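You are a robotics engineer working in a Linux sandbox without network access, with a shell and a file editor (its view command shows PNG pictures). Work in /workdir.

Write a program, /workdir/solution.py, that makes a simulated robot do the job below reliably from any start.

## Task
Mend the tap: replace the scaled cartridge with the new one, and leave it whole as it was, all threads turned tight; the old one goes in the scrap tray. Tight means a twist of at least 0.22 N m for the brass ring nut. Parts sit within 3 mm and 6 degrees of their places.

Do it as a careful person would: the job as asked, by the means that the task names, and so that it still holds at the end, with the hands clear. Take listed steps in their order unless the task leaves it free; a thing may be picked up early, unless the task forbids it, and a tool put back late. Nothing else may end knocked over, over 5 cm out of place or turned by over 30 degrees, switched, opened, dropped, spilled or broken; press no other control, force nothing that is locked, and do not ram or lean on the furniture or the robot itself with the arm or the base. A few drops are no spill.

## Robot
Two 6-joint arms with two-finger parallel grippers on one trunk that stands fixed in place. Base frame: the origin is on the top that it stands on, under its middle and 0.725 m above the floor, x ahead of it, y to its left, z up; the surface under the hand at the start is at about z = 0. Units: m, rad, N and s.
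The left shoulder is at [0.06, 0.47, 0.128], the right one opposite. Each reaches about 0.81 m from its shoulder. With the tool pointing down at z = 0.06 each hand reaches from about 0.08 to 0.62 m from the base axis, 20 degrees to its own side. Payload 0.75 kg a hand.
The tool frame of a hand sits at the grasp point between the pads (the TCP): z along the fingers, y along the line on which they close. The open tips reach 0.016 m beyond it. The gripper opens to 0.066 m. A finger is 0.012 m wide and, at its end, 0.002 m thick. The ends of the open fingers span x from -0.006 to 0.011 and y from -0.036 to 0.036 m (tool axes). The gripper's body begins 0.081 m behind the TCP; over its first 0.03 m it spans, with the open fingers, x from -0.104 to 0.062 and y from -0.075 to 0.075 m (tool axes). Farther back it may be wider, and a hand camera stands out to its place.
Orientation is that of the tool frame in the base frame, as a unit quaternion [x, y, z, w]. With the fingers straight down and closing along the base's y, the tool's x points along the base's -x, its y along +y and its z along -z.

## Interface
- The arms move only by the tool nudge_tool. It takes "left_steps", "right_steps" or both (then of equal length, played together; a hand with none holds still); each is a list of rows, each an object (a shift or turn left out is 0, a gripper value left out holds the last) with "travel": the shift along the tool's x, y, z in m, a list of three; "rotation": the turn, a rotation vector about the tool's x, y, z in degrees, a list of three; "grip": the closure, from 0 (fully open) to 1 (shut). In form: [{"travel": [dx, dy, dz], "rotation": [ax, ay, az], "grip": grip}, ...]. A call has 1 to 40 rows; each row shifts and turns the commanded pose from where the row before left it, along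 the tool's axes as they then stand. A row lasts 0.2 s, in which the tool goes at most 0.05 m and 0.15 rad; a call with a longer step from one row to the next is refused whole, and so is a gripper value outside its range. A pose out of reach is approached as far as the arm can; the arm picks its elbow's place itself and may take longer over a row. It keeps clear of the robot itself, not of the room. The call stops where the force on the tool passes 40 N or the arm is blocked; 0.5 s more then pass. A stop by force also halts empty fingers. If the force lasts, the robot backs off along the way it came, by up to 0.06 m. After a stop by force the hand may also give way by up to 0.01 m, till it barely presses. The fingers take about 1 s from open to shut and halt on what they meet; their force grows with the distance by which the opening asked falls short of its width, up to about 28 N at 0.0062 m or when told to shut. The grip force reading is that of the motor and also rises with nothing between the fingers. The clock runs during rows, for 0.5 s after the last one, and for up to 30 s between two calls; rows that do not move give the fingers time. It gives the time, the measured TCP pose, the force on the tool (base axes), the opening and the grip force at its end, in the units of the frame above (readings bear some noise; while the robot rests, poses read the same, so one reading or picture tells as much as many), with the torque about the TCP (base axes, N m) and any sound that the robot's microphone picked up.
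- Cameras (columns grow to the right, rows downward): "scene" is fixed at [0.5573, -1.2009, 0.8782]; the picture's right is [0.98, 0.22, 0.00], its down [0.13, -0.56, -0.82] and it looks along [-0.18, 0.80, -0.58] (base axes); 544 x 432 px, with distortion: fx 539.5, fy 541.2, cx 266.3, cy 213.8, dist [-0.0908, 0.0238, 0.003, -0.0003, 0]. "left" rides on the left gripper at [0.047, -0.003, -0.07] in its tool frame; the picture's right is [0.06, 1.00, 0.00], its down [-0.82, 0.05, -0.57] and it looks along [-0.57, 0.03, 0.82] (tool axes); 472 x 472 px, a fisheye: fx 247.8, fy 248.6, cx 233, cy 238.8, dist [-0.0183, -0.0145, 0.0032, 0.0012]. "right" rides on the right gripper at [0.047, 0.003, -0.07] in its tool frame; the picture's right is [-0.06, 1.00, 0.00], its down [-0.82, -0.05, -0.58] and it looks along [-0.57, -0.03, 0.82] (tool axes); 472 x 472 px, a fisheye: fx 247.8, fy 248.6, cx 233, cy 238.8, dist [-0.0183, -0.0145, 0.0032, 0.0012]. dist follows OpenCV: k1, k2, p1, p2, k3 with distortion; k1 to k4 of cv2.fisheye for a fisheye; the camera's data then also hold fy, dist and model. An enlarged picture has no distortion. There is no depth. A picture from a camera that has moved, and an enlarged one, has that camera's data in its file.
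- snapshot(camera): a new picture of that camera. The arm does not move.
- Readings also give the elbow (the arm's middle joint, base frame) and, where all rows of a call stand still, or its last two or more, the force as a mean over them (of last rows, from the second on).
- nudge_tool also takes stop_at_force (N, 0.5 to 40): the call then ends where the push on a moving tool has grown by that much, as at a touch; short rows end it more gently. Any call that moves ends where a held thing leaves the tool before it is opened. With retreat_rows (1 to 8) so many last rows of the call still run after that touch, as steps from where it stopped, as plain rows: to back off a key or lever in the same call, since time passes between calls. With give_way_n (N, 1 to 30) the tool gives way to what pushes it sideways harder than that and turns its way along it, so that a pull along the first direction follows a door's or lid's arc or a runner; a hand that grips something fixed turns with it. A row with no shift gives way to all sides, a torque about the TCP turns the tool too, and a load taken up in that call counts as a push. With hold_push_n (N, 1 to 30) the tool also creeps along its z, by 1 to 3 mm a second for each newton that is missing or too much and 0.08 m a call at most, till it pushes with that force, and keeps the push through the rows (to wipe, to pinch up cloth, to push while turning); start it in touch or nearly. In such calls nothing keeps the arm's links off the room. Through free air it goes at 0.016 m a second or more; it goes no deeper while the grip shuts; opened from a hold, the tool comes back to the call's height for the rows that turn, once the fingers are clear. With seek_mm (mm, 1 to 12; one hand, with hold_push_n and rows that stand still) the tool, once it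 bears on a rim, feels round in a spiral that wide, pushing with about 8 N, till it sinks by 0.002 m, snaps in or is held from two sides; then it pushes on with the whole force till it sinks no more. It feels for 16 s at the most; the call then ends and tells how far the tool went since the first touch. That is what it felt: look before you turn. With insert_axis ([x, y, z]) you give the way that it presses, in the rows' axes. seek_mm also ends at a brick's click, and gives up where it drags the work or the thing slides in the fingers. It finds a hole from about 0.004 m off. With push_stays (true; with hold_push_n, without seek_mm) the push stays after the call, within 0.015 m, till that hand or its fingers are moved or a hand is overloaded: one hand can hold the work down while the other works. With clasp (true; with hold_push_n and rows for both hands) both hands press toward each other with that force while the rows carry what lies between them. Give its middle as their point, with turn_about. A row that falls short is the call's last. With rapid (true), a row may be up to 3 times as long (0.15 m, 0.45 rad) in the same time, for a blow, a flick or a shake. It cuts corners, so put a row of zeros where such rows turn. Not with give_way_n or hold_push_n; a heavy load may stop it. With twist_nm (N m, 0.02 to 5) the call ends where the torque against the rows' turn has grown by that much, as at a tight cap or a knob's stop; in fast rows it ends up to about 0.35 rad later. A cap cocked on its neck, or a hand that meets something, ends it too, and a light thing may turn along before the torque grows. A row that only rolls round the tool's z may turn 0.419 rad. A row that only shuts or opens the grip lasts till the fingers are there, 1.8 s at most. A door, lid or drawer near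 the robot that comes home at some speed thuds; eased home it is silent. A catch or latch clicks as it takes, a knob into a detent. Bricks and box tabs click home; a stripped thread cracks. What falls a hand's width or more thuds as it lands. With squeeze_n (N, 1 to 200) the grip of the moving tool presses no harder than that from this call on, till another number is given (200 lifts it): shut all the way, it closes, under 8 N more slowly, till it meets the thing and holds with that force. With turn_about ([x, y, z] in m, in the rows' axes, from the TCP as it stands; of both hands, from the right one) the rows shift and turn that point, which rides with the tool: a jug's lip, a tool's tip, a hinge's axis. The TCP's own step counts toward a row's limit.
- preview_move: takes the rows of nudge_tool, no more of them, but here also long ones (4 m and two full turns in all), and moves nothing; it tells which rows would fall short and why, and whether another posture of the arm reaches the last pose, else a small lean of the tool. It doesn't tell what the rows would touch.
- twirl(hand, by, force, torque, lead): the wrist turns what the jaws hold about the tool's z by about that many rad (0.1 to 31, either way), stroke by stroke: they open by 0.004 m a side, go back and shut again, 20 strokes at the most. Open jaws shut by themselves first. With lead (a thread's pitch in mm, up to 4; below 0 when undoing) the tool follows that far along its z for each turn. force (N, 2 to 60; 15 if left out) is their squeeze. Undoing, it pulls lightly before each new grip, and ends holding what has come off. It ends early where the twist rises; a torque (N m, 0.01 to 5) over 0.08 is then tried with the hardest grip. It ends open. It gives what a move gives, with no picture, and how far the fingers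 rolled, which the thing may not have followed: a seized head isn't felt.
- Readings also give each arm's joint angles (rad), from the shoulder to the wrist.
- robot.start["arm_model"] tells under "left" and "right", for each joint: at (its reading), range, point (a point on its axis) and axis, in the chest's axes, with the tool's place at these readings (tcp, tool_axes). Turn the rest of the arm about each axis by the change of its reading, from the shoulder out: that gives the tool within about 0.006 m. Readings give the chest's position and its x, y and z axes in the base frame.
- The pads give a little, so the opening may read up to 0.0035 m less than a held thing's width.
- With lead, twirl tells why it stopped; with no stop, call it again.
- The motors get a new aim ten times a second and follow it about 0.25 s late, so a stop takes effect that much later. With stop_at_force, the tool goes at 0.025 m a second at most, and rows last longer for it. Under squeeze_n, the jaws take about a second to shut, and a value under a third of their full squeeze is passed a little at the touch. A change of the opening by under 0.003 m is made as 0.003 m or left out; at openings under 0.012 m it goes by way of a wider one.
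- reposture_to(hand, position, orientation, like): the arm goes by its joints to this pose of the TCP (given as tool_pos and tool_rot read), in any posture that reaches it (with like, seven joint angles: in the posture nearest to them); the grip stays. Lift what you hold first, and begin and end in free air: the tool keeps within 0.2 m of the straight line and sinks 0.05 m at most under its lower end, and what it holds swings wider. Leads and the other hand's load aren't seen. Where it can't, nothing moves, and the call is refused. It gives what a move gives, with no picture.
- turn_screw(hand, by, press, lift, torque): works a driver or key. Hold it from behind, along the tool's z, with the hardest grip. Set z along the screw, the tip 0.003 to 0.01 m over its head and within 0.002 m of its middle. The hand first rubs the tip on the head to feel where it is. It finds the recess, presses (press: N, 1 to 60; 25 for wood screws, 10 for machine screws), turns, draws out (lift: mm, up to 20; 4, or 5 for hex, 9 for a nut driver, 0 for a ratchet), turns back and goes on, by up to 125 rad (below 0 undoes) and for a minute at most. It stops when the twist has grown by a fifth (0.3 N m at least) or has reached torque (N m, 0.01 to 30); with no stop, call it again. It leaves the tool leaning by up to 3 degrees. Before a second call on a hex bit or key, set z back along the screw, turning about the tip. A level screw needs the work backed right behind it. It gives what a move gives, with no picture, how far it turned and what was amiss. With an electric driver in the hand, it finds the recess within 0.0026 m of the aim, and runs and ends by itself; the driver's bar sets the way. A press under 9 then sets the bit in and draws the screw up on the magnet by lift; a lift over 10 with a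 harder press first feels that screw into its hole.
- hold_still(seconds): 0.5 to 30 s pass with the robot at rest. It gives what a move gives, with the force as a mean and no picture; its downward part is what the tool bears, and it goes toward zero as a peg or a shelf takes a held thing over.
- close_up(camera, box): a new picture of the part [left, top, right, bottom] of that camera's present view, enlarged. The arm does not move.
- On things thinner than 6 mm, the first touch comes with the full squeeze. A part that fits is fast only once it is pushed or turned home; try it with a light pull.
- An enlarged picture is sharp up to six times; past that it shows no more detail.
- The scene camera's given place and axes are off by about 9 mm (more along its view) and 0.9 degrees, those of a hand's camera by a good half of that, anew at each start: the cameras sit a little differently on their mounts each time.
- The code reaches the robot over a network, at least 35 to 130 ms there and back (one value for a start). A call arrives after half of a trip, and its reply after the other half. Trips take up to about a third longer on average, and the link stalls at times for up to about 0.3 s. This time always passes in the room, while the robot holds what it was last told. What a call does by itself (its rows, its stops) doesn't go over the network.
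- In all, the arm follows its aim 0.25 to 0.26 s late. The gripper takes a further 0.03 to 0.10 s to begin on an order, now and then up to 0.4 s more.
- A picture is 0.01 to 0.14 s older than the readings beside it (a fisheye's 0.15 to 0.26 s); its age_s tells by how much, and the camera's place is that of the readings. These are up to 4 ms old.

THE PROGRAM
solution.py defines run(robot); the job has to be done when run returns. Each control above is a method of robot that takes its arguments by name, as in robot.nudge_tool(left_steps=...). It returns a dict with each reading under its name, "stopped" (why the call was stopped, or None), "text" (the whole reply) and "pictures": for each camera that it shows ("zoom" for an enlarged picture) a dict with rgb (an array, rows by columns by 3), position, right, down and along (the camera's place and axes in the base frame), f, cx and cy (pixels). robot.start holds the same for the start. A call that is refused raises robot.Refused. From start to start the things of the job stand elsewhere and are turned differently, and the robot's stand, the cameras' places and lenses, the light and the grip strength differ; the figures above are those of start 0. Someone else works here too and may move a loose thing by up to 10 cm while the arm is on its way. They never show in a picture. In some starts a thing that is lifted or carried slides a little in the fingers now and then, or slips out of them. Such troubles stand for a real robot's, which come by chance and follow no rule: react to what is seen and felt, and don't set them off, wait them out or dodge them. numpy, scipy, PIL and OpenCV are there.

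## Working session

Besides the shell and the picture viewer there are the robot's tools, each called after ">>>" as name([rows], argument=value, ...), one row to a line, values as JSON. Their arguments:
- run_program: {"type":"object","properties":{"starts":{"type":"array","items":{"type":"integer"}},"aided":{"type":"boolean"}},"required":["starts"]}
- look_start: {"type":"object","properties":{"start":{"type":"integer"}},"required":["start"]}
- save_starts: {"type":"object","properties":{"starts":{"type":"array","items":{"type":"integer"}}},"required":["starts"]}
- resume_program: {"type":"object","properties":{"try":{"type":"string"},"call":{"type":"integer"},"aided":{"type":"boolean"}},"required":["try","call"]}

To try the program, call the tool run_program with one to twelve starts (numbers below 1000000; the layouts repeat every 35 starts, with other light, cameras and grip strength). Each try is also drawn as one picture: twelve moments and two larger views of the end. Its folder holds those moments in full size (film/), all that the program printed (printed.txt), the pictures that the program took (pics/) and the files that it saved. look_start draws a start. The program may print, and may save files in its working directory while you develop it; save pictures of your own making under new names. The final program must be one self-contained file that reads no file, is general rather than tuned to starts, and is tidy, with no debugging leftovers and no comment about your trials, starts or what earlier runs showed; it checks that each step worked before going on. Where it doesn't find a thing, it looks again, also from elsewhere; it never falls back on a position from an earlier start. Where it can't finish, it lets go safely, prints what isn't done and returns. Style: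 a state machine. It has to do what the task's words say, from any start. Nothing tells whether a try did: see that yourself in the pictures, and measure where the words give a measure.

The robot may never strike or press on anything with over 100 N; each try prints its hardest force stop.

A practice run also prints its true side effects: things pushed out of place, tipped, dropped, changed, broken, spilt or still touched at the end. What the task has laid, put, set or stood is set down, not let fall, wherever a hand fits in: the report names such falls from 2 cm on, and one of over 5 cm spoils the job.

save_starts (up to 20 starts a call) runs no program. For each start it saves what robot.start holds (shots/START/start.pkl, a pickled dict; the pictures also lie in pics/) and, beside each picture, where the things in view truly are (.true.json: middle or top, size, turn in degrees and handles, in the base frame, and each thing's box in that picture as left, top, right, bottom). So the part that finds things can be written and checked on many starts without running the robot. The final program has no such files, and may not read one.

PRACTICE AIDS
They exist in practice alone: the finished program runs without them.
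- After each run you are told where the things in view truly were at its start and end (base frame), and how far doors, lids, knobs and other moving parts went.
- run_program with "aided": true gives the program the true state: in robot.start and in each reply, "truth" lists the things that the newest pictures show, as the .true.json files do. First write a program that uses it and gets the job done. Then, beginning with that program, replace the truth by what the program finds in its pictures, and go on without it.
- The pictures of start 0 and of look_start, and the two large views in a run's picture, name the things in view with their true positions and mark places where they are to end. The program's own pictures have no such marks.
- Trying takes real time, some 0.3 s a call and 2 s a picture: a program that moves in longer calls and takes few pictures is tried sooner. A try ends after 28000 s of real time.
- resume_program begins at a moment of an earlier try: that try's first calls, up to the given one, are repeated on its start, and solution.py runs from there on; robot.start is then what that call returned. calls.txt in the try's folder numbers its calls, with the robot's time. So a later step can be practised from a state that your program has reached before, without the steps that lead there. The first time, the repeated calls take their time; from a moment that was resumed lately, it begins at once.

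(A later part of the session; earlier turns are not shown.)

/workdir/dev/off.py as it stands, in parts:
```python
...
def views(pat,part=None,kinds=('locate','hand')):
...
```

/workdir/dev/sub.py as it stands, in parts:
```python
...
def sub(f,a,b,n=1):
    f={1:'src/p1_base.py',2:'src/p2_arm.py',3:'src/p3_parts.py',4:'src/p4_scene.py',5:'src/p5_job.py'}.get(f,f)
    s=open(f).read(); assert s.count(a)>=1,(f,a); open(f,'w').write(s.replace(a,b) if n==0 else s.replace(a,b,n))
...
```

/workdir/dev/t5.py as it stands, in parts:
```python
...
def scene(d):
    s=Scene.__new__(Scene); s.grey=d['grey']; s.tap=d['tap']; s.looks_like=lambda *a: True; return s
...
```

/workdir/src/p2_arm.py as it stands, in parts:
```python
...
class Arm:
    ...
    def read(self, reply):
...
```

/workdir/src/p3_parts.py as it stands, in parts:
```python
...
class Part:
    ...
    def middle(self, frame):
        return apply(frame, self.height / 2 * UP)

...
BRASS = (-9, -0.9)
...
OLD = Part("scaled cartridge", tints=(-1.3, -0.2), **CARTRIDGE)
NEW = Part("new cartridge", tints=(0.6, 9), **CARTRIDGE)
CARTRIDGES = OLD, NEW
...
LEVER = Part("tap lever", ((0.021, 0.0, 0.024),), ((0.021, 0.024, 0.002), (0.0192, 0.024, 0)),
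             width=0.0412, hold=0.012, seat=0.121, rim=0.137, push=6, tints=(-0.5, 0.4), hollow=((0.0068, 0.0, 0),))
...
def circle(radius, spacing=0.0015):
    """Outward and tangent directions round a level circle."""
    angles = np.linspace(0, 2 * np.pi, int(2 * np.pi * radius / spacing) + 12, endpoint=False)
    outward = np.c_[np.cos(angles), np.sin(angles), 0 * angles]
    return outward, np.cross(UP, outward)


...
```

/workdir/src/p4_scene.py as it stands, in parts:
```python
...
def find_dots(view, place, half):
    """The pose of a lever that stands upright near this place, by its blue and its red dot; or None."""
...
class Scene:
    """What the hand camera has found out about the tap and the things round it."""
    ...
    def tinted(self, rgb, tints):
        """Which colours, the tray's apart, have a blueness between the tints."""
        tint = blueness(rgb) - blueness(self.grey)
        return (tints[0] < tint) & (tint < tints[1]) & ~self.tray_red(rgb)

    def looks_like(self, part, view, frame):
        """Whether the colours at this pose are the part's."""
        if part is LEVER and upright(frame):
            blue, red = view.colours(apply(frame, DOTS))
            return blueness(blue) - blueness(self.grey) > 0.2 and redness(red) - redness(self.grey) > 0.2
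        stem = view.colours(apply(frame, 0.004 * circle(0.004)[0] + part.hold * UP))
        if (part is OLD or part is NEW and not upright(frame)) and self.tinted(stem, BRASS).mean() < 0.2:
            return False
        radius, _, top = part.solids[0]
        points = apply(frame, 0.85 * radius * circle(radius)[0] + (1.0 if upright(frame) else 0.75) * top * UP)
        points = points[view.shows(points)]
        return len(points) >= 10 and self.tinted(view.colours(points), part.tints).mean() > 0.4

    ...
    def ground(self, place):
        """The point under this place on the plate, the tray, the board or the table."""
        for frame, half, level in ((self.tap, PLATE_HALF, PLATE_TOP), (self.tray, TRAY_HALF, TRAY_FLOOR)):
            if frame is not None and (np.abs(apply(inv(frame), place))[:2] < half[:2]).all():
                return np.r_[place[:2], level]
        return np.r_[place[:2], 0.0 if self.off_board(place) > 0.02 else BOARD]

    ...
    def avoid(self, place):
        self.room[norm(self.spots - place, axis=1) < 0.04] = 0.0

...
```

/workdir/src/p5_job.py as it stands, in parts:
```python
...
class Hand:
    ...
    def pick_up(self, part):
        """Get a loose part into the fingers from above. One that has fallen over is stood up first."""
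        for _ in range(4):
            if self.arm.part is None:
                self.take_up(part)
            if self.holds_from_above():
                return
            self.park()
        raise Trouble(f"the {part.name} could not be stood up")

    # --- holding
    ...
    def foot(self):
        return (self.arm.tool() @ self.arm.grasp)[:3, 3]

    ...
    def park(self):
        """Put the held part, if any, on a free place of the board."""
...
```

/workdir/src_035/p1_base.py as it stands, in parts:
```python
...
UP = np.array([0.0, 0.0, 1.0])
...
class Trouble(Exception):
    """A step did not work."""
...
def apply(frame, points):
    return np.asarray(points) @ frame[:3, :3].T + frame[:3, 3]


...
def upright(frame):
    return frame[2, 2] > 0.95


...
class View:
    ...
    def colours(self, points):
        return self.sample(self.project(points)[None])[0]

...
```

```bash
cd /workdir && cat dev/t8.py && cat dev/off.py && cat dev/spy.py && cat dev/sub.py && ls runs | tail -30
```

```text
exec(open('/workdir/dev/off.py').read()); exec(open('/workdir/src/p4_scene.py').read())
import collections; R=collections.defaultdict(list)
for d in views('0[23][0-9]*',kinds=('locate',)):
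    if d['F'] is None or d.get('true') is None or d.get('grey') is None: continue
    part=PARTS[d['part']]; ok=norm(apply(d['F'],[-.027*(part is LEVER),0,part.height/2])-d['true'][0])<.008
    if not ok or part is LEVER and upright(d['F']): continue
    sc=Scene(None); sc.grey=d['grey']
    r,_,top=part.solids[0]; P=apply(d['F'],.85*r*circle(r)[0]+(1 if upright(d["F"]) else .75)*top*UP); P=P[d['v'].shows(P)]
    if len(P): R[part.name,bool(upright(d['F'])),'ring'].append(sc.tinted(d['v'].colours(P),part.tints).mean())
    if part in CARTRIDGES: R[part.name,bool(upright(d['F'])),'stem'].append(sc.tinted(d['v'].colours(apply(d['F'],.004*circle(.004)[0]+part.hold*UP)),BRASS).mean())
for k,v in sorted(R.items()): print(k,len(v),np.sort(v)[:8])
exec(open('/workdir/src/p1_base.py').read()); exec(open('/workdir/src/p3_parts.py').read())
import pickle,json,types
np.set_printoptions(precision=2,suppress=True,linewidth=200)
def mk(pic,cam,tool,gap): return View(pic,types.SimpleNamespace(q=None,part=None,grasp=None,gap=gap,tool=lambda:tool,mount=inv(tool)@cam))
def draw(v,part,F,size=400,txt=''):
    h,w=v.rgb.shape[:2]; k=size/max(h,w); im=np.zeros((size,size,3),np.uint8); r=cv2.resize(v.rgb.astype(np.uint8)[...,::-1],None,fx=k,fy=k,interpolation=cv2.INTER_CUBIC); im[:r.shape[0],:r.shape[1]]=r[:size,:size]
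    if F is not None:
        for u in (v.project(apply(F,outline(part,v,F)[0]))+.5)*k-.5: cv2.circle(im,(int(u[0]*16),int(u[1]*16)),12,(255,0,255),-1,cv2.LINE_AA,4)
    cv2.putText(im,txt,(2,14),0,.45,(0,0,0),3); cv2.putText(im,txt,(2,14),0,.45,(0,255,255),1); return im
def sheet(ims,n,f='/workdir/pics/a.png'):
    ims=list(ims)
    while len(ims)%n: ims.append(0*ims[0])
    cv2.imwrite(f,np.vstack([np.hstack(ims[i:i+n]) for i in range(0,len(ims),n)]))
import glob
PARTS={x.name:x for x in (OLD,NEW,NUT,DOME,LEVER)}
def views(pat,part=None,kinds=('locate','hand')):
    for f in sorted(glob.glob(f'/workdir/runs/{pat}/views.pkl')):
        for d in pickle.load(open(f,'rb')):
            if d['kind'] in kinds and (part is None or d['part']==part.name):
                p=dict(d['pic']); p['rgb']=cv2.imdecode(p['rgb'],1); d['id']=f.split('/')[-2].replace('_start','/')+':%d'%d['n']
                d['v']=mk(p,d['tool']@d['mount'],d['tool'],d['gap']); F=d.get('res')
                d['F']=None if F is None else d['tool']@F if d['kind']=='hand' else F
                if d['guess'] is not None: d['G']=d['tool']@d['guess'] if d['kind']=='hand' else d['guess']
                yield d


# ================= dev harness (not part of the final program)
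import pickle, time, traceback
def tilt(frame): return np.arccos(np.clip(frame[2, 2], -1.0, 1.0))
np.set_printoptions(precision=1, suppress=True, linewidth=200)
_LOG = open('log.txt', 'w'); _S = dict(n=0, truth={}, last=None, views=[], job=None, t=0, free=[])
def log(*a): _LOG.write(f"{_S['n']} " + ' '.join(str(x) for x in a) + '\n'); _LOG.flush()
class Spy:
    def __init__(s, robot): s.r = robot; s.start = robot.start; s.Refused = robot.Refused; s.note(robot.start); _S['first'] = dict(_S['truth'])
    def note(s, r):
        _S['now'] = {t['name']: t for t in r.get('truth') or [] if 'centre' in t}; _S['truth'].update(_S['now'])
    def __getattr__(s, name):
        def f(**kw):
            _S['n'] += 1; r = _S['last'] = getattr(s.r, name)(**kw)
            _S.setdefault('trace', []).append(dict(n=_S['n'], name=name, fn=[f.name for f in traceback.extract_stack()[-7:-1]], kw=kw, r={k: v for k, v in r.items() if k not in ('pictures', 'text', 'truth')}, truth=r.get('truth') if r.get('pictures') else None, tap=_S['job'] and _S['job'].scene.tap))
            if r.get('pictures'): s.note(r); _S['pic'] = list(r['pictures'].values())[0]
            if r['stopped']: log('STOP', r['stopped'][:130].replace('; the commanded pose is now the measured one', ''))
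            if r.get('heard'): log('HEARD', r['heard'], 'fz', r['right_ft_force'][2])
            return r
        return f
def _true(part):
    t = _S['now'].get(part.name); 
    if t is None or 'W' not in _S: return None
    return apply(_S['W'], t['centre']), t['yaw'], t.get('tilt', 0), t['size']
def _err(part, F):
    t = _true(part)
    if t is None: return ''
    loc = lambda p: apply(inv(_S['job'].scene.tap), p) * 1000
    if F is None: return f'TRUE at {loc(t[0])} tilt {t[2]}'
    return f"err {(apply(F, [-.027 * (part is LEVER), 0, part.height / 2]) - t[0]) * 1000} tilt {np.degrees(tilt(F)):.0f}/{t[2]}"
def _hook(cls, name, after):
    f = getattr(cls, name)
    def g(self, *a, **k):
        r = f(self, *a, **k); after(self, r, *a, **k); return r
    g.__name__ = name; setattr(cls, name, g)
def _keep(kind, part, guess, res=None):
    a = _S['job'].arm; p = dict(_S['pic']); p['rgb'] = cv2.imencode('.png', p['rgb'])[1]
    _S['views'].append(dict(kind=kind, n=_S['n'], part=part and part.name, guess=guess, res=res, pic=p, tool=a.tool(), mount=a.mount, gap=a.gap, tap=_S['job'].scene.tap, grey=_S['job'].scene.grey, true=part and _true(part), W=_S.get('W'), now=_S['now']))
_refine = refine
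def refine(*a, **k):
    r = _refine(*a, **k); _S.setdefault('sh', []).append(round(float(r[1]), 2)); return r
def _sh(): return max(_S.pop('sh', [0]))
def _cal(self, r):
    a = self.arm; d = _S['first'].get('chrome dome')
    if d: _S['W'] = self.tap @ inv(pose(turned(np.radians(d['yaw'] + 90)), [*d['centre'][:2], 0]))
    _S['tap0'] = self.tap
    log('calib', self.tap[:2, 3] * 1000, round(np.degrees(yaw_of(self.tap)) - 90, 1), 'lift', round(a.lift * 1000, 1), np.degrees(a.offsets[1:]), (a.mount - a.told_mount)[:3, 3] * 1000)
def _loc(self, r, part, guess, *a, **k):
    _keep('locate', part, guess, r); log('locate', part.name, None if r is None else apply(inv(self.tap), r[:3, 3]) * 1000, '' if r is None or part is not LEVER else 'yaw %.1f' % np.degrees(wrap(yaw_of(r) - yaw_of(self.tap))), _sh(), _err(part, r))
def _inh(self, r):
    part, grasp = self.arm.part, self.arm.grasp
    _keep('hand', part, grasp, r); log('hand', part.name, None if r is None else f"{r[:3, 3] * 1000} d {(r - grasp)[:3, 3] * 1000} {np.degrees(rotvec(r[:3, :3] @ grasp[:3, :3].T))}", _sh(), self.arm.gap, _err(part, None if r is None else self.arm.tool() @ r))
_fp = fit_plate
def fit_plate(*a):
    r = _fp(*a); _S['marks'] = np.r_[on_each_side(r[1][0]), on_each_side(plate_outline(a[0], r[0])[0])]; return r
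def _tap(self, r, guess, reaches):
    d = inv(_S['tap0']) @ self.tap; t = _S['now'].get('mixer tap body'); e = ''
    if t and 'W' in _S: e = 'err %s' % ((apply(self.tap, [-.0313, 0, .06]) - apply(_S['W'], t['centre']))[:2] * 1000)
    if not r or min(_S['marks']) < 18: _keep('tap', None, None)
    log('tap', r, _S['marks'], d[:2, 3] * 1000, round(np.degrees(yaw_of(d)), 1), e)
def _tray(self, r, view, *a):
    t = _S['truth'].get('scrap tray'); _keep('tray', None, None)
    if r: log('tray', apply(inv(self.tap), self.tray[:3, 3])[:2] * 1000, '' if not (t and 'W' in _S) else (self.tray[:3, 3] - apply(_S['W'], t['centre']))[:2] * 1000)
def _desc(self, r, goal, tip=PAD, *a, **k):
    h = _S['job'].hand
    if not r: log(' touch', 'tip', apply(inv(_S['job'].scene.tap) @ self.tool(), tip) * 1000, 'fz', self.borne)
def _rd(self, r, reply):
    if self.side == 'right' and _S.get('trace'): _S['trace'][-1].update(tool=self.tool(), q=self.q)
_hook(Arm, 'read', _rd)
_steer = Arm.steer
def _st(self, goal, rise, *a, **k):
    z = self.height(); _steer(self, goal, rise, *a, **k)
    if abs(rise) > .0025 and (self.height() - z) / rise > .85: _S['free'].append((np.sign(rise), self.borne))
Arm.steer = _st
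_hook(Scene, 'calibrate', _cal); _hook(Scene, 'locate', _loc); _hook(Scene, 'in_hand', _inh); _hook(Scene, 'fit_tap', _tap); _hook(Scene, 'spot_tray', _tray); _hook(Arm, 'descend', _desc)
_hook(Arm, 'seek', lambda self, r: log(' SEEK ->', apply(inv(_S['job'].scene.tap), _S['job'].hand.foot()) * 1000))
_hook(Arm, 'mean_twist', lambda self, r: _S.setdefault('tw', []).append(f'{np.degrees(self.q[5]):.0f}:{r * 100:.0f}'))
_hook(Wrench, 'pull_tight', lambda self, r: log('TIGHT', r, 'foot', round(self.foot * 1000, 1), 'grip', _S['last'].get('right_grasp_force'), 'gap', self.arm.gap, *_S.pop('tw')[-9:]))
_hook(Scene, 'in_tray', lambda self, r, f: log('in_tray', r))
def _sv(self, r):
    t = _S['truth'].get('plumbing board'); e = ''
    if t and 'W' in _S: e = [round(1000 * self.off_board(apply(_S['W'] @ pose(turned(np.radians(t['yaw'])), t['centre']), [x * .32, y * .13, 0]))) for x in (-1, 1) for y in (-1, 1)]
    log('board', norm(self.board[:2] - self.board[1:3], axis=1) * 1000, 'corners off', e)
_hook(Scene, 'survey', _sv)
_pull = Arm.pull
def _pl(self, *a):
    n = _S['n']; r = _pull(self, *a); F = np.array([d['r']['right_ft_force'] for d in _S['trace'][n:]] or [[0, 0, 0]])
    log(' pull', self.part and self.part.name, r, 'fz', F[:, 2].min(), 'side', round(norm(F[:, :2], axis=1).max())); return r
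Arm.pull = _pl
_init = Trouble.__init__
def _tr(self, *a): log('TROUBLE', *a, 'gap', _S['job'] and _S['job'].arm.gap); _init(self, *a)
Trouble.__init__ = _tr
def run(robot):
    job = _S['job'] = Job(Spy(robot)); t = time.process_time()
    try: job.run()
    finally:
        f = np.array(_S['free'] or [(0, 0)]); d = f[f[:, 0] < 0, 1]
        log('end cpu', round(time.process_time() - t), 'drag', np.percentile(d, [10, 50, 90]) if len(d) else '')
        pickle.dump(_S['views'], open('views.pkl', 'wb')); pickle.dump((_S['trace'], _S.get('W')), open('trace.pkl', 'wb'))
import os; os.chdir('/workdir')
def sub(f,a,b,n=1):
    f={1:'src/p1_base.py',2:'src/p2_arm.py',3:'src/p3_parts.py',4:'src/p4_scene.py',5:'src/p5_job.py'}.get(f,f)
    s=open(f).read(); assert s.count(a)>=1,(f,a); open(f,'w').write(s.replace(a,b) if n==0 else s.replace(a,b,n))
def between(f,a,b,new):
    f={1:'src/p1_base.py',2:'src/p2_arm.py',3:'src/p3_parts.py',4:'src/p4_scene.py',5:'src/p5_job.py'}.get(f,f)
    s=open(f).read(); i=s.index(a); j=s.index(b,i); open(f,'w').write(s[:i]+new+s[j:])
033_start0
033_start28
034_start0
034_start12
034_start34
034_start9
035_start40
035_start41
035_start42
035_start43
035_start44
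035_start45
035_start46
035_start47
035_start48
035_start49
035_start50
035_start51
036_start46
036_start50
036_start52
036_start53
036_start54
036_start55
037_start55
037_start56
037_start57
037_start59
037_start61
037_start63
```

```bash
cd /workdir && cat > dev/t11.py <<'E'
exec(open('/workdir/dev/off.py').read()); exec(open('/workdir/src/p4_scene.py').read())
import collections; R=collections.defaultdict(list)
for d in views('0[23][0-9]*',OLD,kinds=('locate',)):
    if d['F'] is None or d.get('grey') is None or d.get('W') is None: continue
    part=OLD; ok=d.get('true') is not None and norm(part.middle(d['F'])-d['true'][0])<.012
    sc=Scene(None); sc.grey=d['grey']
    ontap=norm((d['F']-d['tap'])[:2,3])<.04
    R[ok,bool(upright(d['F'])),bool(ontap)].append((round(float(sc.tinted(d['v'].colours(apply(d['F'],.004*circle(.004)[0]+part.hold*UP)),BRASS).mean()),2),d['id']))
for k,v in sorted(R.items()): print(k,len(v),sorted(v)[:8] if k[0] else sorted(v)[-12:])
E
python3 dev/t11.py
```

```text
(np.False_, False, False) 18 [(0.0, '036/55:312'), (0.0, '036/55:318'), (0.0, '036/55:352'), (0.0, '036/55:354'), (0.0, '036/55:366'), (0.0, '036/55:393'), (0.0, '036/55:395'), (0.0, '036/55:425'), (0.0, '036/55:427'), (0.0, '036/55:439'), (0.0, '036/55:465'), (1.0, '027/12:341')]
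(np.False_, False, True) 1 [(0.21, '037/61:781')]
(np.False_, True, True) 6 [(0.0, '028/12:338'), (0.0, '028/24:358'), (0.29, '037/61:798'), (0.29, '037/61:839'), (0.29, '037/61:874'), (0.89, '028/9:314')]
(np.True_, False, False) 34 [(0.0, '035/46:403'), (0.0, '035/46:443'), (0.04, '035/46:335'), (0.46, '035/46:500'), (0.5, '036/46:326'), (0.54, '036/46:311'), (0.54, '037/61:378'), (0.64, '035/46:377')]
(np.True_, False, True) 13 [(0.5, '028/30:365'), (0.54, '028/3:390'), (0.75, '028/33:377'), (0.75, '028/33:396'), (0.75, '028/33:421'), (0.75, '028/33:446'), (0.75, '028/33:471'), (0.75, '028/33:496')]
(np.True_, True, False) 72 [(0.25, '030/27:341'), (0.29, '037/63:338'), (0.32, '022/21:338'), (0.32, '027/21:464'), (0.32, '030/28:345'), (0.36, '023/5:339'), (0.36, '027/5:397'), (0.36, '030/21:338')]
```

```bash
cd /workdir && cat > /tmp/e.py <<'E'
exec(open('/workdir/dev/sub.py').read())
sub(4,'''        if (part is OLD or part is NEW and not upright(frame)) and self.tinted(stem, BRASS).mean() < 0.2:
''','''        least = 0.4 if frame[2, 3] > part.seat - 0.005 else 0.2       # the tap has brass of its own
        if (part is OLD or part is NEW and not upright(frame)) and self.tinted(stem, BRASS).mean() < least:
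''')
sub(5,'''                return
            self.park()
        raise Trouble(f"the {part.name} could not be stood up")''','''                return
            if part in CARTRIDGES:
                self.scene.avoid(self.scene.ground(self.foot()))
            self.park()
        raise Trouble(f"the {part.name} could not be stood up")''')
E
python3 /tmp/e.py && tools/mk; cat tools/mk tools/sm; cat dev/pl.py
```

```text
#!/bin/bash
cd /workdir; if [ "$1" = final ]; then cat src/p*.py > solution.py; else cat src/p*.py dev/spy.py $1 > solution.py; fi; python -m pyflakes solution.py 2>/dev/null | head; python -c "import ast;ast.parse(open('solution.py').read())"
#!/bin/bash
# sm RUN [lines]: troubles of each start
for d in /workdir/runs/$1_start*; do s=${d##*start}; echo "== $s $(grep -h TIGHT $d/log.txt | awk '{printf "%s grip %s %s; ",$3,$7,$NF}')"; /workdir/tools/lg $1 $s 100 | grep -E "TROUBLE|SEEK|hand.*None" | head -${2:-6}; done
import sys
exec(open('/workdir/dev/off.py').read())
for f in sorted(glob.glob(f'/workdir/runs/{sys.argv[1]}/trace.pkl')):
    T,W=pickle.load(open(f,'rb')); segs=[]; 
    for d in T:
        if 'pull' in d['fn'] and 'tool' in d:
            if segs and segs[-1][-1]['n']==d['n']-1: segs[-1].append(d)
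            else: segs.append([d])
    out=[]
    for s in segs:
        g=s[0]['r']['right_finger_gap']; name='C' if g<.02 else 'L' if g<.044 else 'N' if g<.051 else 'D'
        F=np.array([d['r'].get('right_mean force',d['r']['right_ft_force']) for d in s]); A=turned(heading(s[0]['tool'][:3,3]-[.06,-.47,0])); F=F@A
        if name!='N': out.append(f"{name}{'%.2f'%lean_of(s[0]['tool']) if name=='C' else ''} @{s[0]['n']} n{len(s)} z{F[:,2].min():.0f} r{F[:,0].min():.0f}/{F[:,0].max():.0f}")
    print(f.split('/')[-2][:3],f.split('start')[-1].split('/')[0],' | '.join(out[:4]))
```

>>> run_program(starts=[56,75,62,63,78,82], aided=true)

```text
start 56: the program ran to its end; ended at 1259 s after 806 calls; force stops 0; side effects: none; picture: runs/038_start56/film.png
truly, at the start (base frame, m): mixer tap body middle [0.301, -0.079, 0.06], turned -49.0 degrees; new cartridge middle [0.348, 0.114, 0.044], turned 84.0 degrees; chrome dome middle [0.325, -0.058, 0.109], turned -49.0 degrees; tap lever middle [0.305, -0.075, 0.133], turned -49.0 degrees; scrap tray top [0.2, 0.155, 0.016], turned -81.0 degrees; scrap tray middle [0.2, 0.155, 0.025], turned -81.0 degrees; plumbing board middle [0.292, -0.001, 0.006], turned -88.0 degrees; tap leaflet middle [0.584, -0.101, 0.133], turned -92.0 degrees
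truly, at the end (base frame, m): mixer tap body middle [0.301, -0.079, 0.06], turned -49.0 degrees; new cartridge middle [0.325, -0.058, 0.105], turned 61.0 degrees; chrome dome middle [0.325, -0.058, 0.109], turned -50.0 degrees; tap lever middle [0.305, -0.076, 0.133], turned -49.0 degrees; scaled cartridge middle [0.203, 0.152, 0.048], turned -25.0 degrees; scrap tray top [0.2, 0.154, 0.016], turned -81.0 degrees; plumbing board middle [0.292, -0.001, 0.006], turned -88.0 degrees; tap leaflet middle [0.584, -0.101, 0.133], turned -92.0 degrees; scrap tray middle [0.2, 0.154, 0.025], turned -81.0 degrees
The tap is mended, and the scaled cartridge is in the scrap tray.

start 75: the program ran to its end; ended at 1303 s after 846 calls; force stops 0; side effects: none; picture: runs/038_start75/film.png
truly, at the start (base frame, m): mixer tap body middle [0.286, -0.053, 0.06], turned -124.0 degrees; new cartridge middle [0.351, 0.123, 0.044], turned 178.0 degrees; chrome dome middle [0.312, -0.071, 0.109], turned -124.0 degrees; tap lever middle [0.29, -0.056, 0.133], turned -124.0 degrees; scrap tray top [0.233, 0.157, 0.016], turned -109.0 degrees; scrap tray middle [0.233, 0.157, 0.025], turned -109.0 degrees; plumbing board middle [0.308, -0.004, 0.006], turned -89.0 degrees; tap leaflet middle [0.6, 0.04, 0.133], turned -89.0 degrees
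truly, at the end (base frame, m): mixer tap body middle [0.286, -0.054, 0.06], turned -124.0 degrees; new cartridge middle [0.312, -0.071, 0.105], turned 168.0 degrees; chrome dome middle [0.312, -0.071, 0.109], turned -128.0 degrees; tap lever middle [0.289, -0.057, 0.133], turned -123.0 degrees; scaled cartridge middle [0.235, 0.153, 0.048], turned -109.0 degrees; scrap tray top [0.233, 0.157, 0.016], turned -109.0 degrees; plumbing board middle [0.308, -0.004, 0.006], turned -89.0 degrees; scrap tray middle [0.233, 0.157, 0.025], turned -109.0 degrees; tap leaflet middle [0.6, 0.04, 0.133], turned -89.0 degrees
The tap is mended, and the scaled cartridge is in the scrap tray.

start 62: the program ran to its end; ended at 651 s after 465 calls; force stops 0; side effects: none; picture: runs/038_start62/film.png
truly, at the start (base frame, m): mixer tap body middle [0.191, -0.034, 0.06], turned -93.0 degrees; new cartridge middle [0.318, 0.092, 0.044], turned 128.0 degrees; chrome dome middle [0.222, -0.036, 0.109], turned -93.0 degrees; tap lever middle [0.195, -0.034, 0.133], turned -93.0 degrees; scrap tray top [0.182, 0.169, 0.016], turned -117.0 degrees; scrap tray middle [0.182, 0.169, 0.025], turned -117.0 degrees; plumbing board middle [0.281, -0.013, 0.006], turned -85.0 degrees; tap leaflet middle [0.579, -0.078, 0.133], turned -90.0 degrees
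truly, at the end (base frame, m): mixer tap body middle [0.191, -0.034, 0.06], turned -93.0 degrees; new cartridge middle [0.318, 0.092, 0.044], turned 128.0 degrees; chrome dome middle [0.222, -0.036, 0.109], turned -93.0 degrees; tap lever middle [0.235, -0.128, 0.043], turned -23.0 degrees; scaled cartridge middle [0.222, -0.036, 0.105], turned -93.0 degrees; scrap tray top [0.182, 0.169, 0.016], turned -117.0 degrees; tap leaflet middle [0.579, -0.078, 0.133], turned -90.0 degrees; plumbing board middle [0.281, -0.013, 0.006], turned -85.0 degrees; scrap tray middle [0.182, 0.169, 0.025], turned -117.0 degrees
Not done: the step 'take lever off' and all after it, because the tap lever was not found.

start 63: the program ran to its end; ended at 1268 s after 863 calls; force stops 0; side effects: none; picture: runs/038_start63/film.png
truly, at the start (base frame, m): mixer tap body middle [0.324, -0.064, 0.06], turned -87.0 degrees; new cartridge middle [0.369, 0.103, 0.044], turned -36.0 degrees; chrome dome middle [0.356, -0.063, 0.109], turned -87.0 degrees; tap lever middle [0.329, -0.064, 0.133], turned -87.0 degrees; scrap tray top [0.216, 0.134, 0.016], turned -68.0 degrees; scrap tray middle [0.216, 0.134, 0.025], turned -68.0 degrees; plumbing board middle [0.294, -0.075, 0.006], turned -84.0 degrees; tap leaflet middle [0.595, -0.043, 0.133], turned -91.0 degrees
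truly, at the end (base frame, m): mixer tap body middle [0.324, -0.065, 0.06], turned -87.0 degrees; new cartridge middle [0.355, -0.063, 0.105], turned -63.0 degrees; chrome dome middle [0.356, -0.063, 0.109], turned -81.0 degrees; tap lever middle [0.329, -0.065, 0.133], turned -86.0 degrees; scaled cartridge middle [0.221, 0.138, 0.048], turned 124.0 degrees; scrap tray top [0.216, 0.133, 0.016], turned -68.0 degrees; plumbing board middle [0.294, -0.075, 0.006], turned -84.0 degrees; tap leaflet middle [0.595, -0.043, 0.133], turned -91.0 degrees; scrap tray middle [0.216, 0.133, 0.025], turned -68.0 degrees
The tap is mended, and the scaled cartridge is in the scrap tray.

start 78: the program ran to its end; ended at 1167 s after 772 calls; force stops 0; side effects: none; picture: runs/038_start78/film.png
truly, at the start (base frame, m): mixer tap body middle [0.323, -0.102, 0.06], turned -108.0 degrees; new cartridge middle [0.346, 0.07, 0.044], turned -173.0 degrees; chrome dome middle [0.353, -0.112, 0.109], turned -108.0 degrees; tap lever middle [0.327, -0.104, 0.133], turned -108.0 degrees; scrap tray top [0.215, 0.108, 0.016], turned -91.0 degrees; scrap tray middle [0.215, 0.108, 0.025], turned -91.0 degrees; plumbing board middle [0.309, -0.079, 0.006], turned -88.0 degrees; tap leaflet middle [0.587, -0.065, 0.133], turned -90.0 degrees
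truly, at the end (base frame, m): mixer tap body middle [0.323, -0.103, 0.06], turned -108.0 degrees; new cartridge middle [0.353, -0.113, 0.105], turned -172.0 degrees; chrome dome middle [0.353, -0.113, 0.109], turned -114.0 degrees; tap lever middle [0.327, -0.105, 0.133], turned -107.0 degrees; scaled cartridge middle [0.218, 0.102, 0.048], turned -92.0 degrees; scrap tray top [0.215, 0.107, 0.016], turned -91.0 degrees; plumbing board middle [0.309, -0.079, 0.006], turned -88.0 degrees; tap leaflet middle [0.587, -0.065, 0.133], turned -90.0 degrees; scrap tray middle [0.215, 0.107, 0.025], turned -91.0 degrees
The tap is mended, and the scaled cartridge is in the scrap tray.

start 82: the program ran to its end; ended at 1221 s after 774 calls; force stops 0; side effects: none; picture: runs/038_start82/film.png
truly, at the start (base frame, m): mixer tap body middle [0.329, -0.095, 0.06], turned -71.0 degrees; new cartridge middle [0.379, 0.077, 0.044], turned -97.0 degrees; chrome dome middle [0.359, -0.084, 0.109], turned -71.0 degrees; tap lever middle [0.333, -0.093, 0.133], turned -71.0 degrees; scrap tray top [0.235, 0.097, 0.016], turned -114.0 degrees; scrap tray middle [0.235, 0.097, 0.025], turned -114.0 degrees; plumbing board middle [0.307, -0.076, 0.006], turned -88.0 degrees; tap leaflet middle [0.591, -0.031, 0.133], turned -93.0 degrees
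truly, at the end (base frame, m): mixer tap body middle [0.328, -0.096, 0.06], turned -71.0 degrees; new cartridge middle [0.358, -0.085, 0.105], turned -105.0 degrees; chrome dome middle [0.358, -0.085, 0.109], turned -72.0 degrees; tap lever middle [0.333, -0.095, 0.133], turned -68.0 degrees; scaled cartridge middle [0.235, 0.095, 0.048], turned -50.0 degrees; scrap tray top [0.234, 0.096, 0.016], turned -114.0 degrees; plumbing board middle [0.307, -0.077, 0.006], turned -88.0 degrees; tap leaflet middle [0.591, -0.031, 0.133], turned -93.0 degrees; scrap tray middle [0.234, 0.096, 0.025], turned -114.0 degrees
The tap is mended, and the scaled cartridge is in the scrap tray.
```

```bash
cd /workdir; tools/sm 038; python3 dev/pl.py '038*'; tools/lc 038 62 | head -40
```

```text
== 56 True grip 32.7 -47:58; 
375 TROUBLE the fingers did not get the new cartridge gap 0.0
392 TROUBLE the new cartridge was not where it had been gap 0.066
510 SEEK -> [-0.2 -0.4 102.6]
== 62 
72 TROUBLE stopped in row 6 (right hand): the held thing left the tool; the commanded pose is now th
161 TROUBLE the tap lever was not found gap 0.066
235 TROUBLE the tap lever was not found gap 0.066
309 TROUBLE the tap lever was not found gap 0.066
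383 TROUBLE the tap lever was not found gap 0.066
459 TROUBLE the tap lever was not found gap 0.066
== 63 True grip 33.1 -48:57; 
316 TROUBLE the scaled cartridge has left the fingers gap 0.0
== 75 True grip 32.5 -53:57; 
446 TROUBLE stopped in row 7 (right hand): the held thing left the tool; the commanded pose is now t
510 SEEK -> [-0.4 0.6 100 ]
669 TROUBLE the chrome dome was not where it had been gap 0.066
== 78 True grip 32.7 -50:54; 
344 TROUBLE the new cartridge was not where it had been gap 0.0656
646 SEEK -> [0.6 0.3 98.1]
732 SEEK -> [0.8 0.1 120.6]
== 82 True grip 32.8 -55:58; 
466 SEEK -> [1.1 0.5 103.5]
038 56 L @59 n9 z-18 r-8/3 | D @114 n13 z-13 r-9/3 | C0.45 @288 n32 z-28 r-4/10
038 62 L @57 n12 z-14 r-8/4
038 63 L @59 n9 z-7 r-5/3 | D @114 n10 z-15 r-8/6 | C0.45 @292 n25 z-21 r-6/4
038 75 L @61 n14 z-6 r-7/6 | D @120 n13 z-9 r-6/4 | C0.44 @293 n22 z-19 r-4/8
038 78 L @59 n12 z-15 r-9/1 | D @117 n15 z-20 r-5/7 | C0.30 @286 n18 z-13 r-4/8
038 82 L @58 n9 z-16 r-6/5 | D @118 n14 z-11 r-7/5 | C0.30 @298 n22 z-16 r-6/4
26 calib [230.9 -34.2] -92.4 lift 0.5 [0.2 0.1 1.2 -3.6 0.1] [3.6 -0.5 -8.1] 
29 tray [-47.9 201.3] [2.8 -1.4] 
30 locate NEW [89.8 131.9 12.] 0.67 err [0.6 -1. -0.5] tilt 0/0 
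38 board [656.6 281.6] corners off [-9, -8, -8, -6] 
68 pull LEVER True fz -14.1 side 9 
70 hand LEVER [2.2 0.1 20.5] d [-0.8 0.1 0.2] [-0.1 1.1 0.7] 0.96 0.0412 err [1.6 -0.3 1.] tilt 2/0 
72 STOP stopped in row 6: the held thing left the tool 
72 HEARD thud fz -0.8 
72 TROUBLE stopped in row 6: the held thing left the tool gap 0.0 
82 locate LEVER [7.3 -117.4 37.1] yaw 65.8 0.58 err [1.2 -0.4 -15.1] tilt 174/152 
(4x) 92 locate LEVER None 0.1 TRUE at [17.5 -91.5 43.] tilt 152 
95 locate LEVER [7.1 -118. 37.4] yaw 73.1 0.62 err [-2.5 0.1 -15.8] tilt 176/152 
(32x) 161 locate LEVER None 0.16 TRUE at [17.5 -91.5 43.] tilt 152 
161 TROUBLE the LEVER was not found gap 0.066 
(30x) 235 locate LEVER None 0.16 TRUE at [17.6 -91. 43.] tilt 152 
235 TROUBLE the LEVER was not found gap 0.066 
(30x) 309 locate LEVER None 0.36 TRUE at [17.5 -90.9 43.] tilt 152 
309 TROUBLE the LEVER was not found gap 0.066 
(30x) 383 locate LEVER None 0.15 TRUE at [17.8 -90.8 43.] tilt 152 
383 TROUBLE the LEVER was not found gap 0.066 
(32x) 459 locate LEVER None 0.18 TRUE at [17.9 -90.9 43.] tilt 152 
459 TROUBLE the LEVER was not found gap 0.066 
465 end cpu 92 drag [2.7 3.1 3.5] 
```

View /workdir/runs/038_start62/film.png

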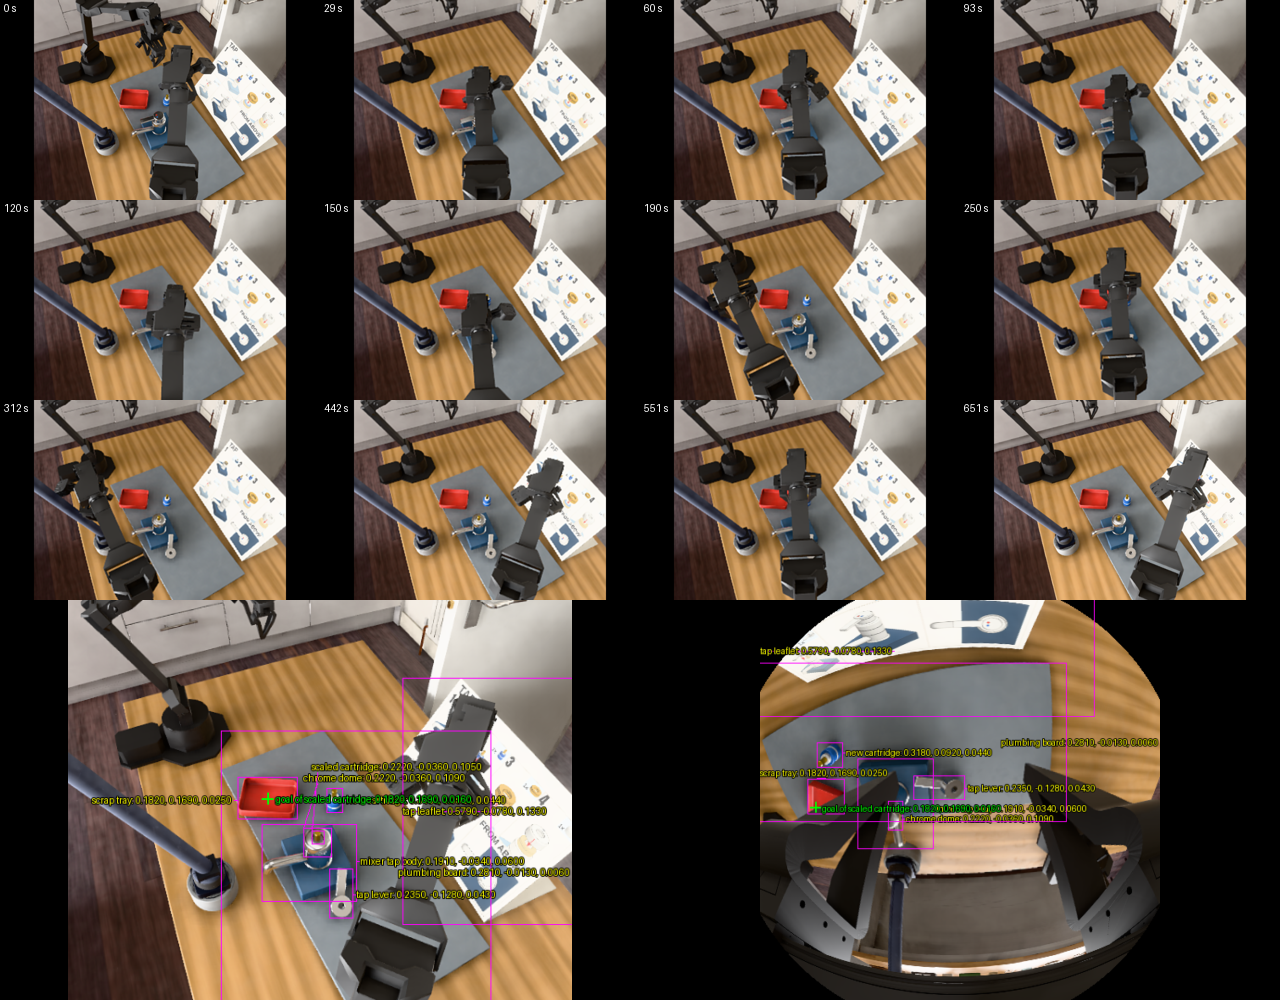

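```bash
cd /workdir && tools/lg 038 62 200 | sed -n 8,40p; cat tools/vw | head -30; tools/vw 038 62:82,84,86,95,97,99
```

```text
70 hand tap lever [2.2 0.1 20.5] d [-0.8 0.1 0.2] [-0.1 1.1 0.7] 0.96 0.0412 err [1.6 -0.3 1 ] tilt 2/0
72 STOP stopped in row 6 (right hand): the held thing left the tool
72 HEARD thud fz -0.8
72 TROUBLE stopped in row 6 (right hand): the held thing left the tool; the commanded pose is now the measured one gap 0.0
79 tap True [51 67 70 76] [0.3 0.3] -0.0 err [0 -0.1]
82 locate tap lever [7.3 -117.4 37.1] yaw 65.8 0.58 err [1.2 -0.4 -15.1] tilt 174/152
84 locate tap lever None 0.14 TRUE at [17.5 -91.5 43 ] tilt 152
86 locate tap lever None 0.18 TRUE at [17.5 -91.5 43 ] tilt 152
89 locate tap lever None 0.45 TRUE at [17.5 -91.5 43 ] tilt 152
92 locate tap lever None 0.1 TRUE at [17.5 -91.5 43 ] tilt 152
95 locate tap lever [7.1 -118 37.4] yaw 73.1 0.62 err [-2.5 0.1 -15.8] tilt 176/152
97 locate tap lever None 0.14 TRUE at [17.5 -91.5 43 ] tilt 152
99 locate tap lever None 0.21 TRUE at [17.5 -91.5 43 ] tilt 152
102 locate tap lever None 0.14 TRUE at [17.5 -91.5 43 ] tilt 152
103 locate tap lever None 0.47 TRUE at [17.5 -91.5 43 ] tilt 152
106 locate tap lever None 0.16 TRUE at [17.5 -91.5 43 ] tilt 152
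109 locate tap lever None 0.21 TRUE at [17.5 -91.5 43 ] tilt 152
110 locate tap lever None 0.14 TRUE at [17.5 -91.5 43 ] tilt 152
113 locate tap lever None 0.34 TRUE at [17.5 -91.5 43 ] tilt 152
116 locate tap lever None 0.1 TRUE at [17.5 -91.5 43 ] tilt 152
117 locate tap lever None 0.14 TRUE at [17.5 -91.5 43 ] tilt 152
120 locate tap lever None 0.13 TRUE at [17.5 -91.5 43 ] tilt 152
121 locate tap lever None 0.16 TRUE at [17.5 -91.5 43 ] tilt 152
124 locate tap lever None 0.42 TRUE at [17.5 -91.5 43 ] tilt 152
127 locate tap lever None 0.2 TRUE at [17.5 -91.5 43 ] tilt 152
130 locate tap lever None 0.04 TRUE at [17.5 -91.5 43 ] tilt 152
131 locate tap lever None 0.08 TRUE at [17.5 -91.5 43 ] tilt 152
132 locate tap lever None 0.48 TRUE at [17.5 -91.5 43 ] tilt 152
135 locate tap lever None 0.37 TRUE at [17.5 -91.5 43 ] tilt 152
136 locate tap lever None 0.13 TRUE at [17.5 -91.5 43 ] tilt 152
137 locate tap lever None 0.15 TRUE at [17.5 -91.5 43 ] tilt 152
140 locate tap lever None 0.38 TRUE at [17.5 -91.5 43 ] tilt 152
141 locate tap lever None 0.1 TRUE at [17.5 -91.5 43 ] tilt 152
#!/usr/bin/env python
# vw RUN START:n,n,n START:n ... -> pics/a.png
import sys
exec(open('/workdir/dev/off.py').read())
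ims=[]
for a in sys.argv[2:]:
    s,ns=a.split(':'); V=pickle.load(open(f'/workdir/runs/{sys.argv[1]}_start{s}/views.pkl','rb'))
    for n in map(int,ns.split(',')):
        d=min(V,key=lambda d:abs(d['n']-n)); p=dict(d['pic']); p['rgb']=cv2.imdecode(p['rgb'],1)
        v=mk(p,d['tool']@d['mount'],d['tool'],d['gap']); part={x.name:x for x in (OLD,NEW,NUT,DOME,LEVER)}.get(d['part'])
        F=d.get('res'); F=d['guess'] if F is None else F
        if F is not None and d['kind']=='hand': F=d['tool']@F
        ims.append(draw(v,part,F if part else None,330,f"{s}:{d['n']} {d['kind']}"))
sheet(ims,min(4,len(ims)))
```

View /workdir/pics/a.png

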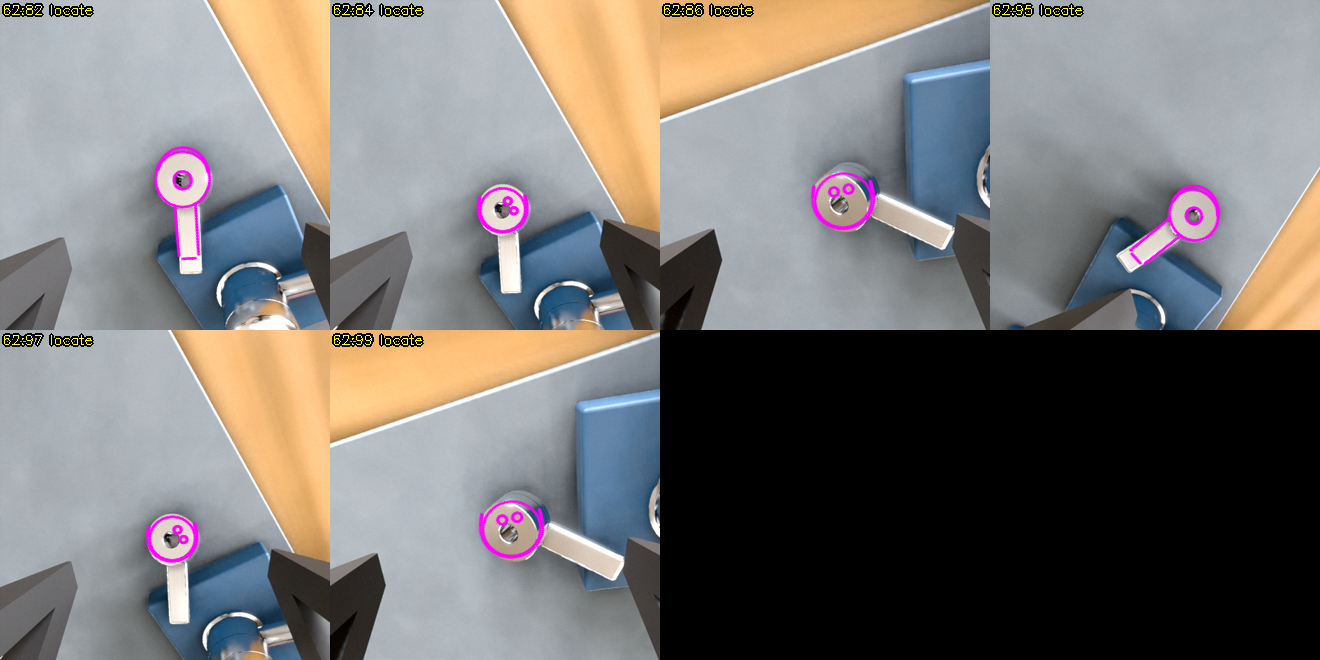

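```bash
cd /workdir && cat dev/t10.py; cat > dev/t12.py <<'E'
exec(open('/workdir/dev/off.py').read()); exec(open('/workdir/src/p4_scene.py').read())
import collections
R=collections.OrderedDict()
for d in views('0[23][0-9]*',LEVER,kinds=('locate',)):
    t=d.get('true')
    if t is None: continue
    key=(d['id'].split(':')[0],tuple(np.round(apply(inv(d['tap']),t[0])*100).astype(int).tolist()),round(t[2]/3)*3)
    if t[2]>6: R.setdefault(key,[]).append(d['n'])
for k,v in R.items(): print(k,len(v),v[0])
for d in views('038_start62',LEVER,kinds=('locate',)):
    if d['n'] in (82,84,86,97,99): print(d['n'],find_dots(d['v'],d['guess'][:3,3],.055))
E
python3 dev/t12.py
```

```text
exec(open('/workdir/dev/off.py').read()); exec(open('/workdir/src/p4_scene.py').read())
import sys,time
for d in views(sys.argv[1],kinds=('locate',)):
    part=PARTS[d['part']]
    if part not in CARTRIDGES or d.get('true') is None or d['true'][2]<20: continue
    c,yaw,tl,_=d['true']
    if c[2]>.07 or norm((d['G'][:3,3]-c)[:2])>.045 or not upright(d['G']) and norm(part.middle(d['G'])-c)>.013: continue
    sc=Scene(types.SimpleNamespace(close_up=lambda *a:d['v'])); sc.grey=d['grey']
    F=sc.locate(part,d['G'],*((.02,falls(part)) if upright(d['G']) else ()))
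    print(d['id'],'d%.2f'%norm(d['v'].pose[:3,3]-c),tl,None if F is None else '%.0f %s'%(np.degrees(np.arccos(F[2,2])),np.round((part.middle(F)-c)*1000).astype(int)))
('027/21', (-3, 0, 14), 9) 1 86
('027/21', (-3, 0, 13), 9) 1 91
('027/8', (-3, 0, 14), 9) 3 85
('030/5', (18, -5, 2), 180) 228 82
('032/0', (-3, -21, 3), 156) 89 97
('032/9', (3, -11, 3), 30) 80 85
('033/0', (-5, -11, 3), 90) 209 230
('034/0', (-16, 11, 2), 180) 19 228
('034/12', (-5, -15, 3), 90) 195 216
('034/34', (6, -13, 2), 180) 3 213
('034/9', (7, -7, 5), 90) 199 213
('038/62', (2, -9, 4), 153) 160 82
82 None
84 [[ 0.99 -0.16  0.    0.27]
 [ 0.16  0.99  0.   -0.11]
 [ 0.    0.    1.    0.01]
 [ 0.    0.    0.    1.  ]]
86 [[-0.92  0.39  0.    0.22]
 [-0.39 -0.92 -0.   -0.14]
 [-0.    0.    1.    0.01]
 [ 0.    0.    0.    1.  ]]
97 [[ 0.99 -0.16  0.    0.27]
 [ 0.16  0.99  0.   -0.11]
 [ 0.    0.    1.    0.01]
 [ 0.    0.    0.    1.  ]]
99 [[-0.95  0.32  0.    0.22]
 [-0.32 -0.95 -0.   -0.14]
 [-0.    0.    1.    0.01]
 [ 0.    0.    0.    1.  ]]
```

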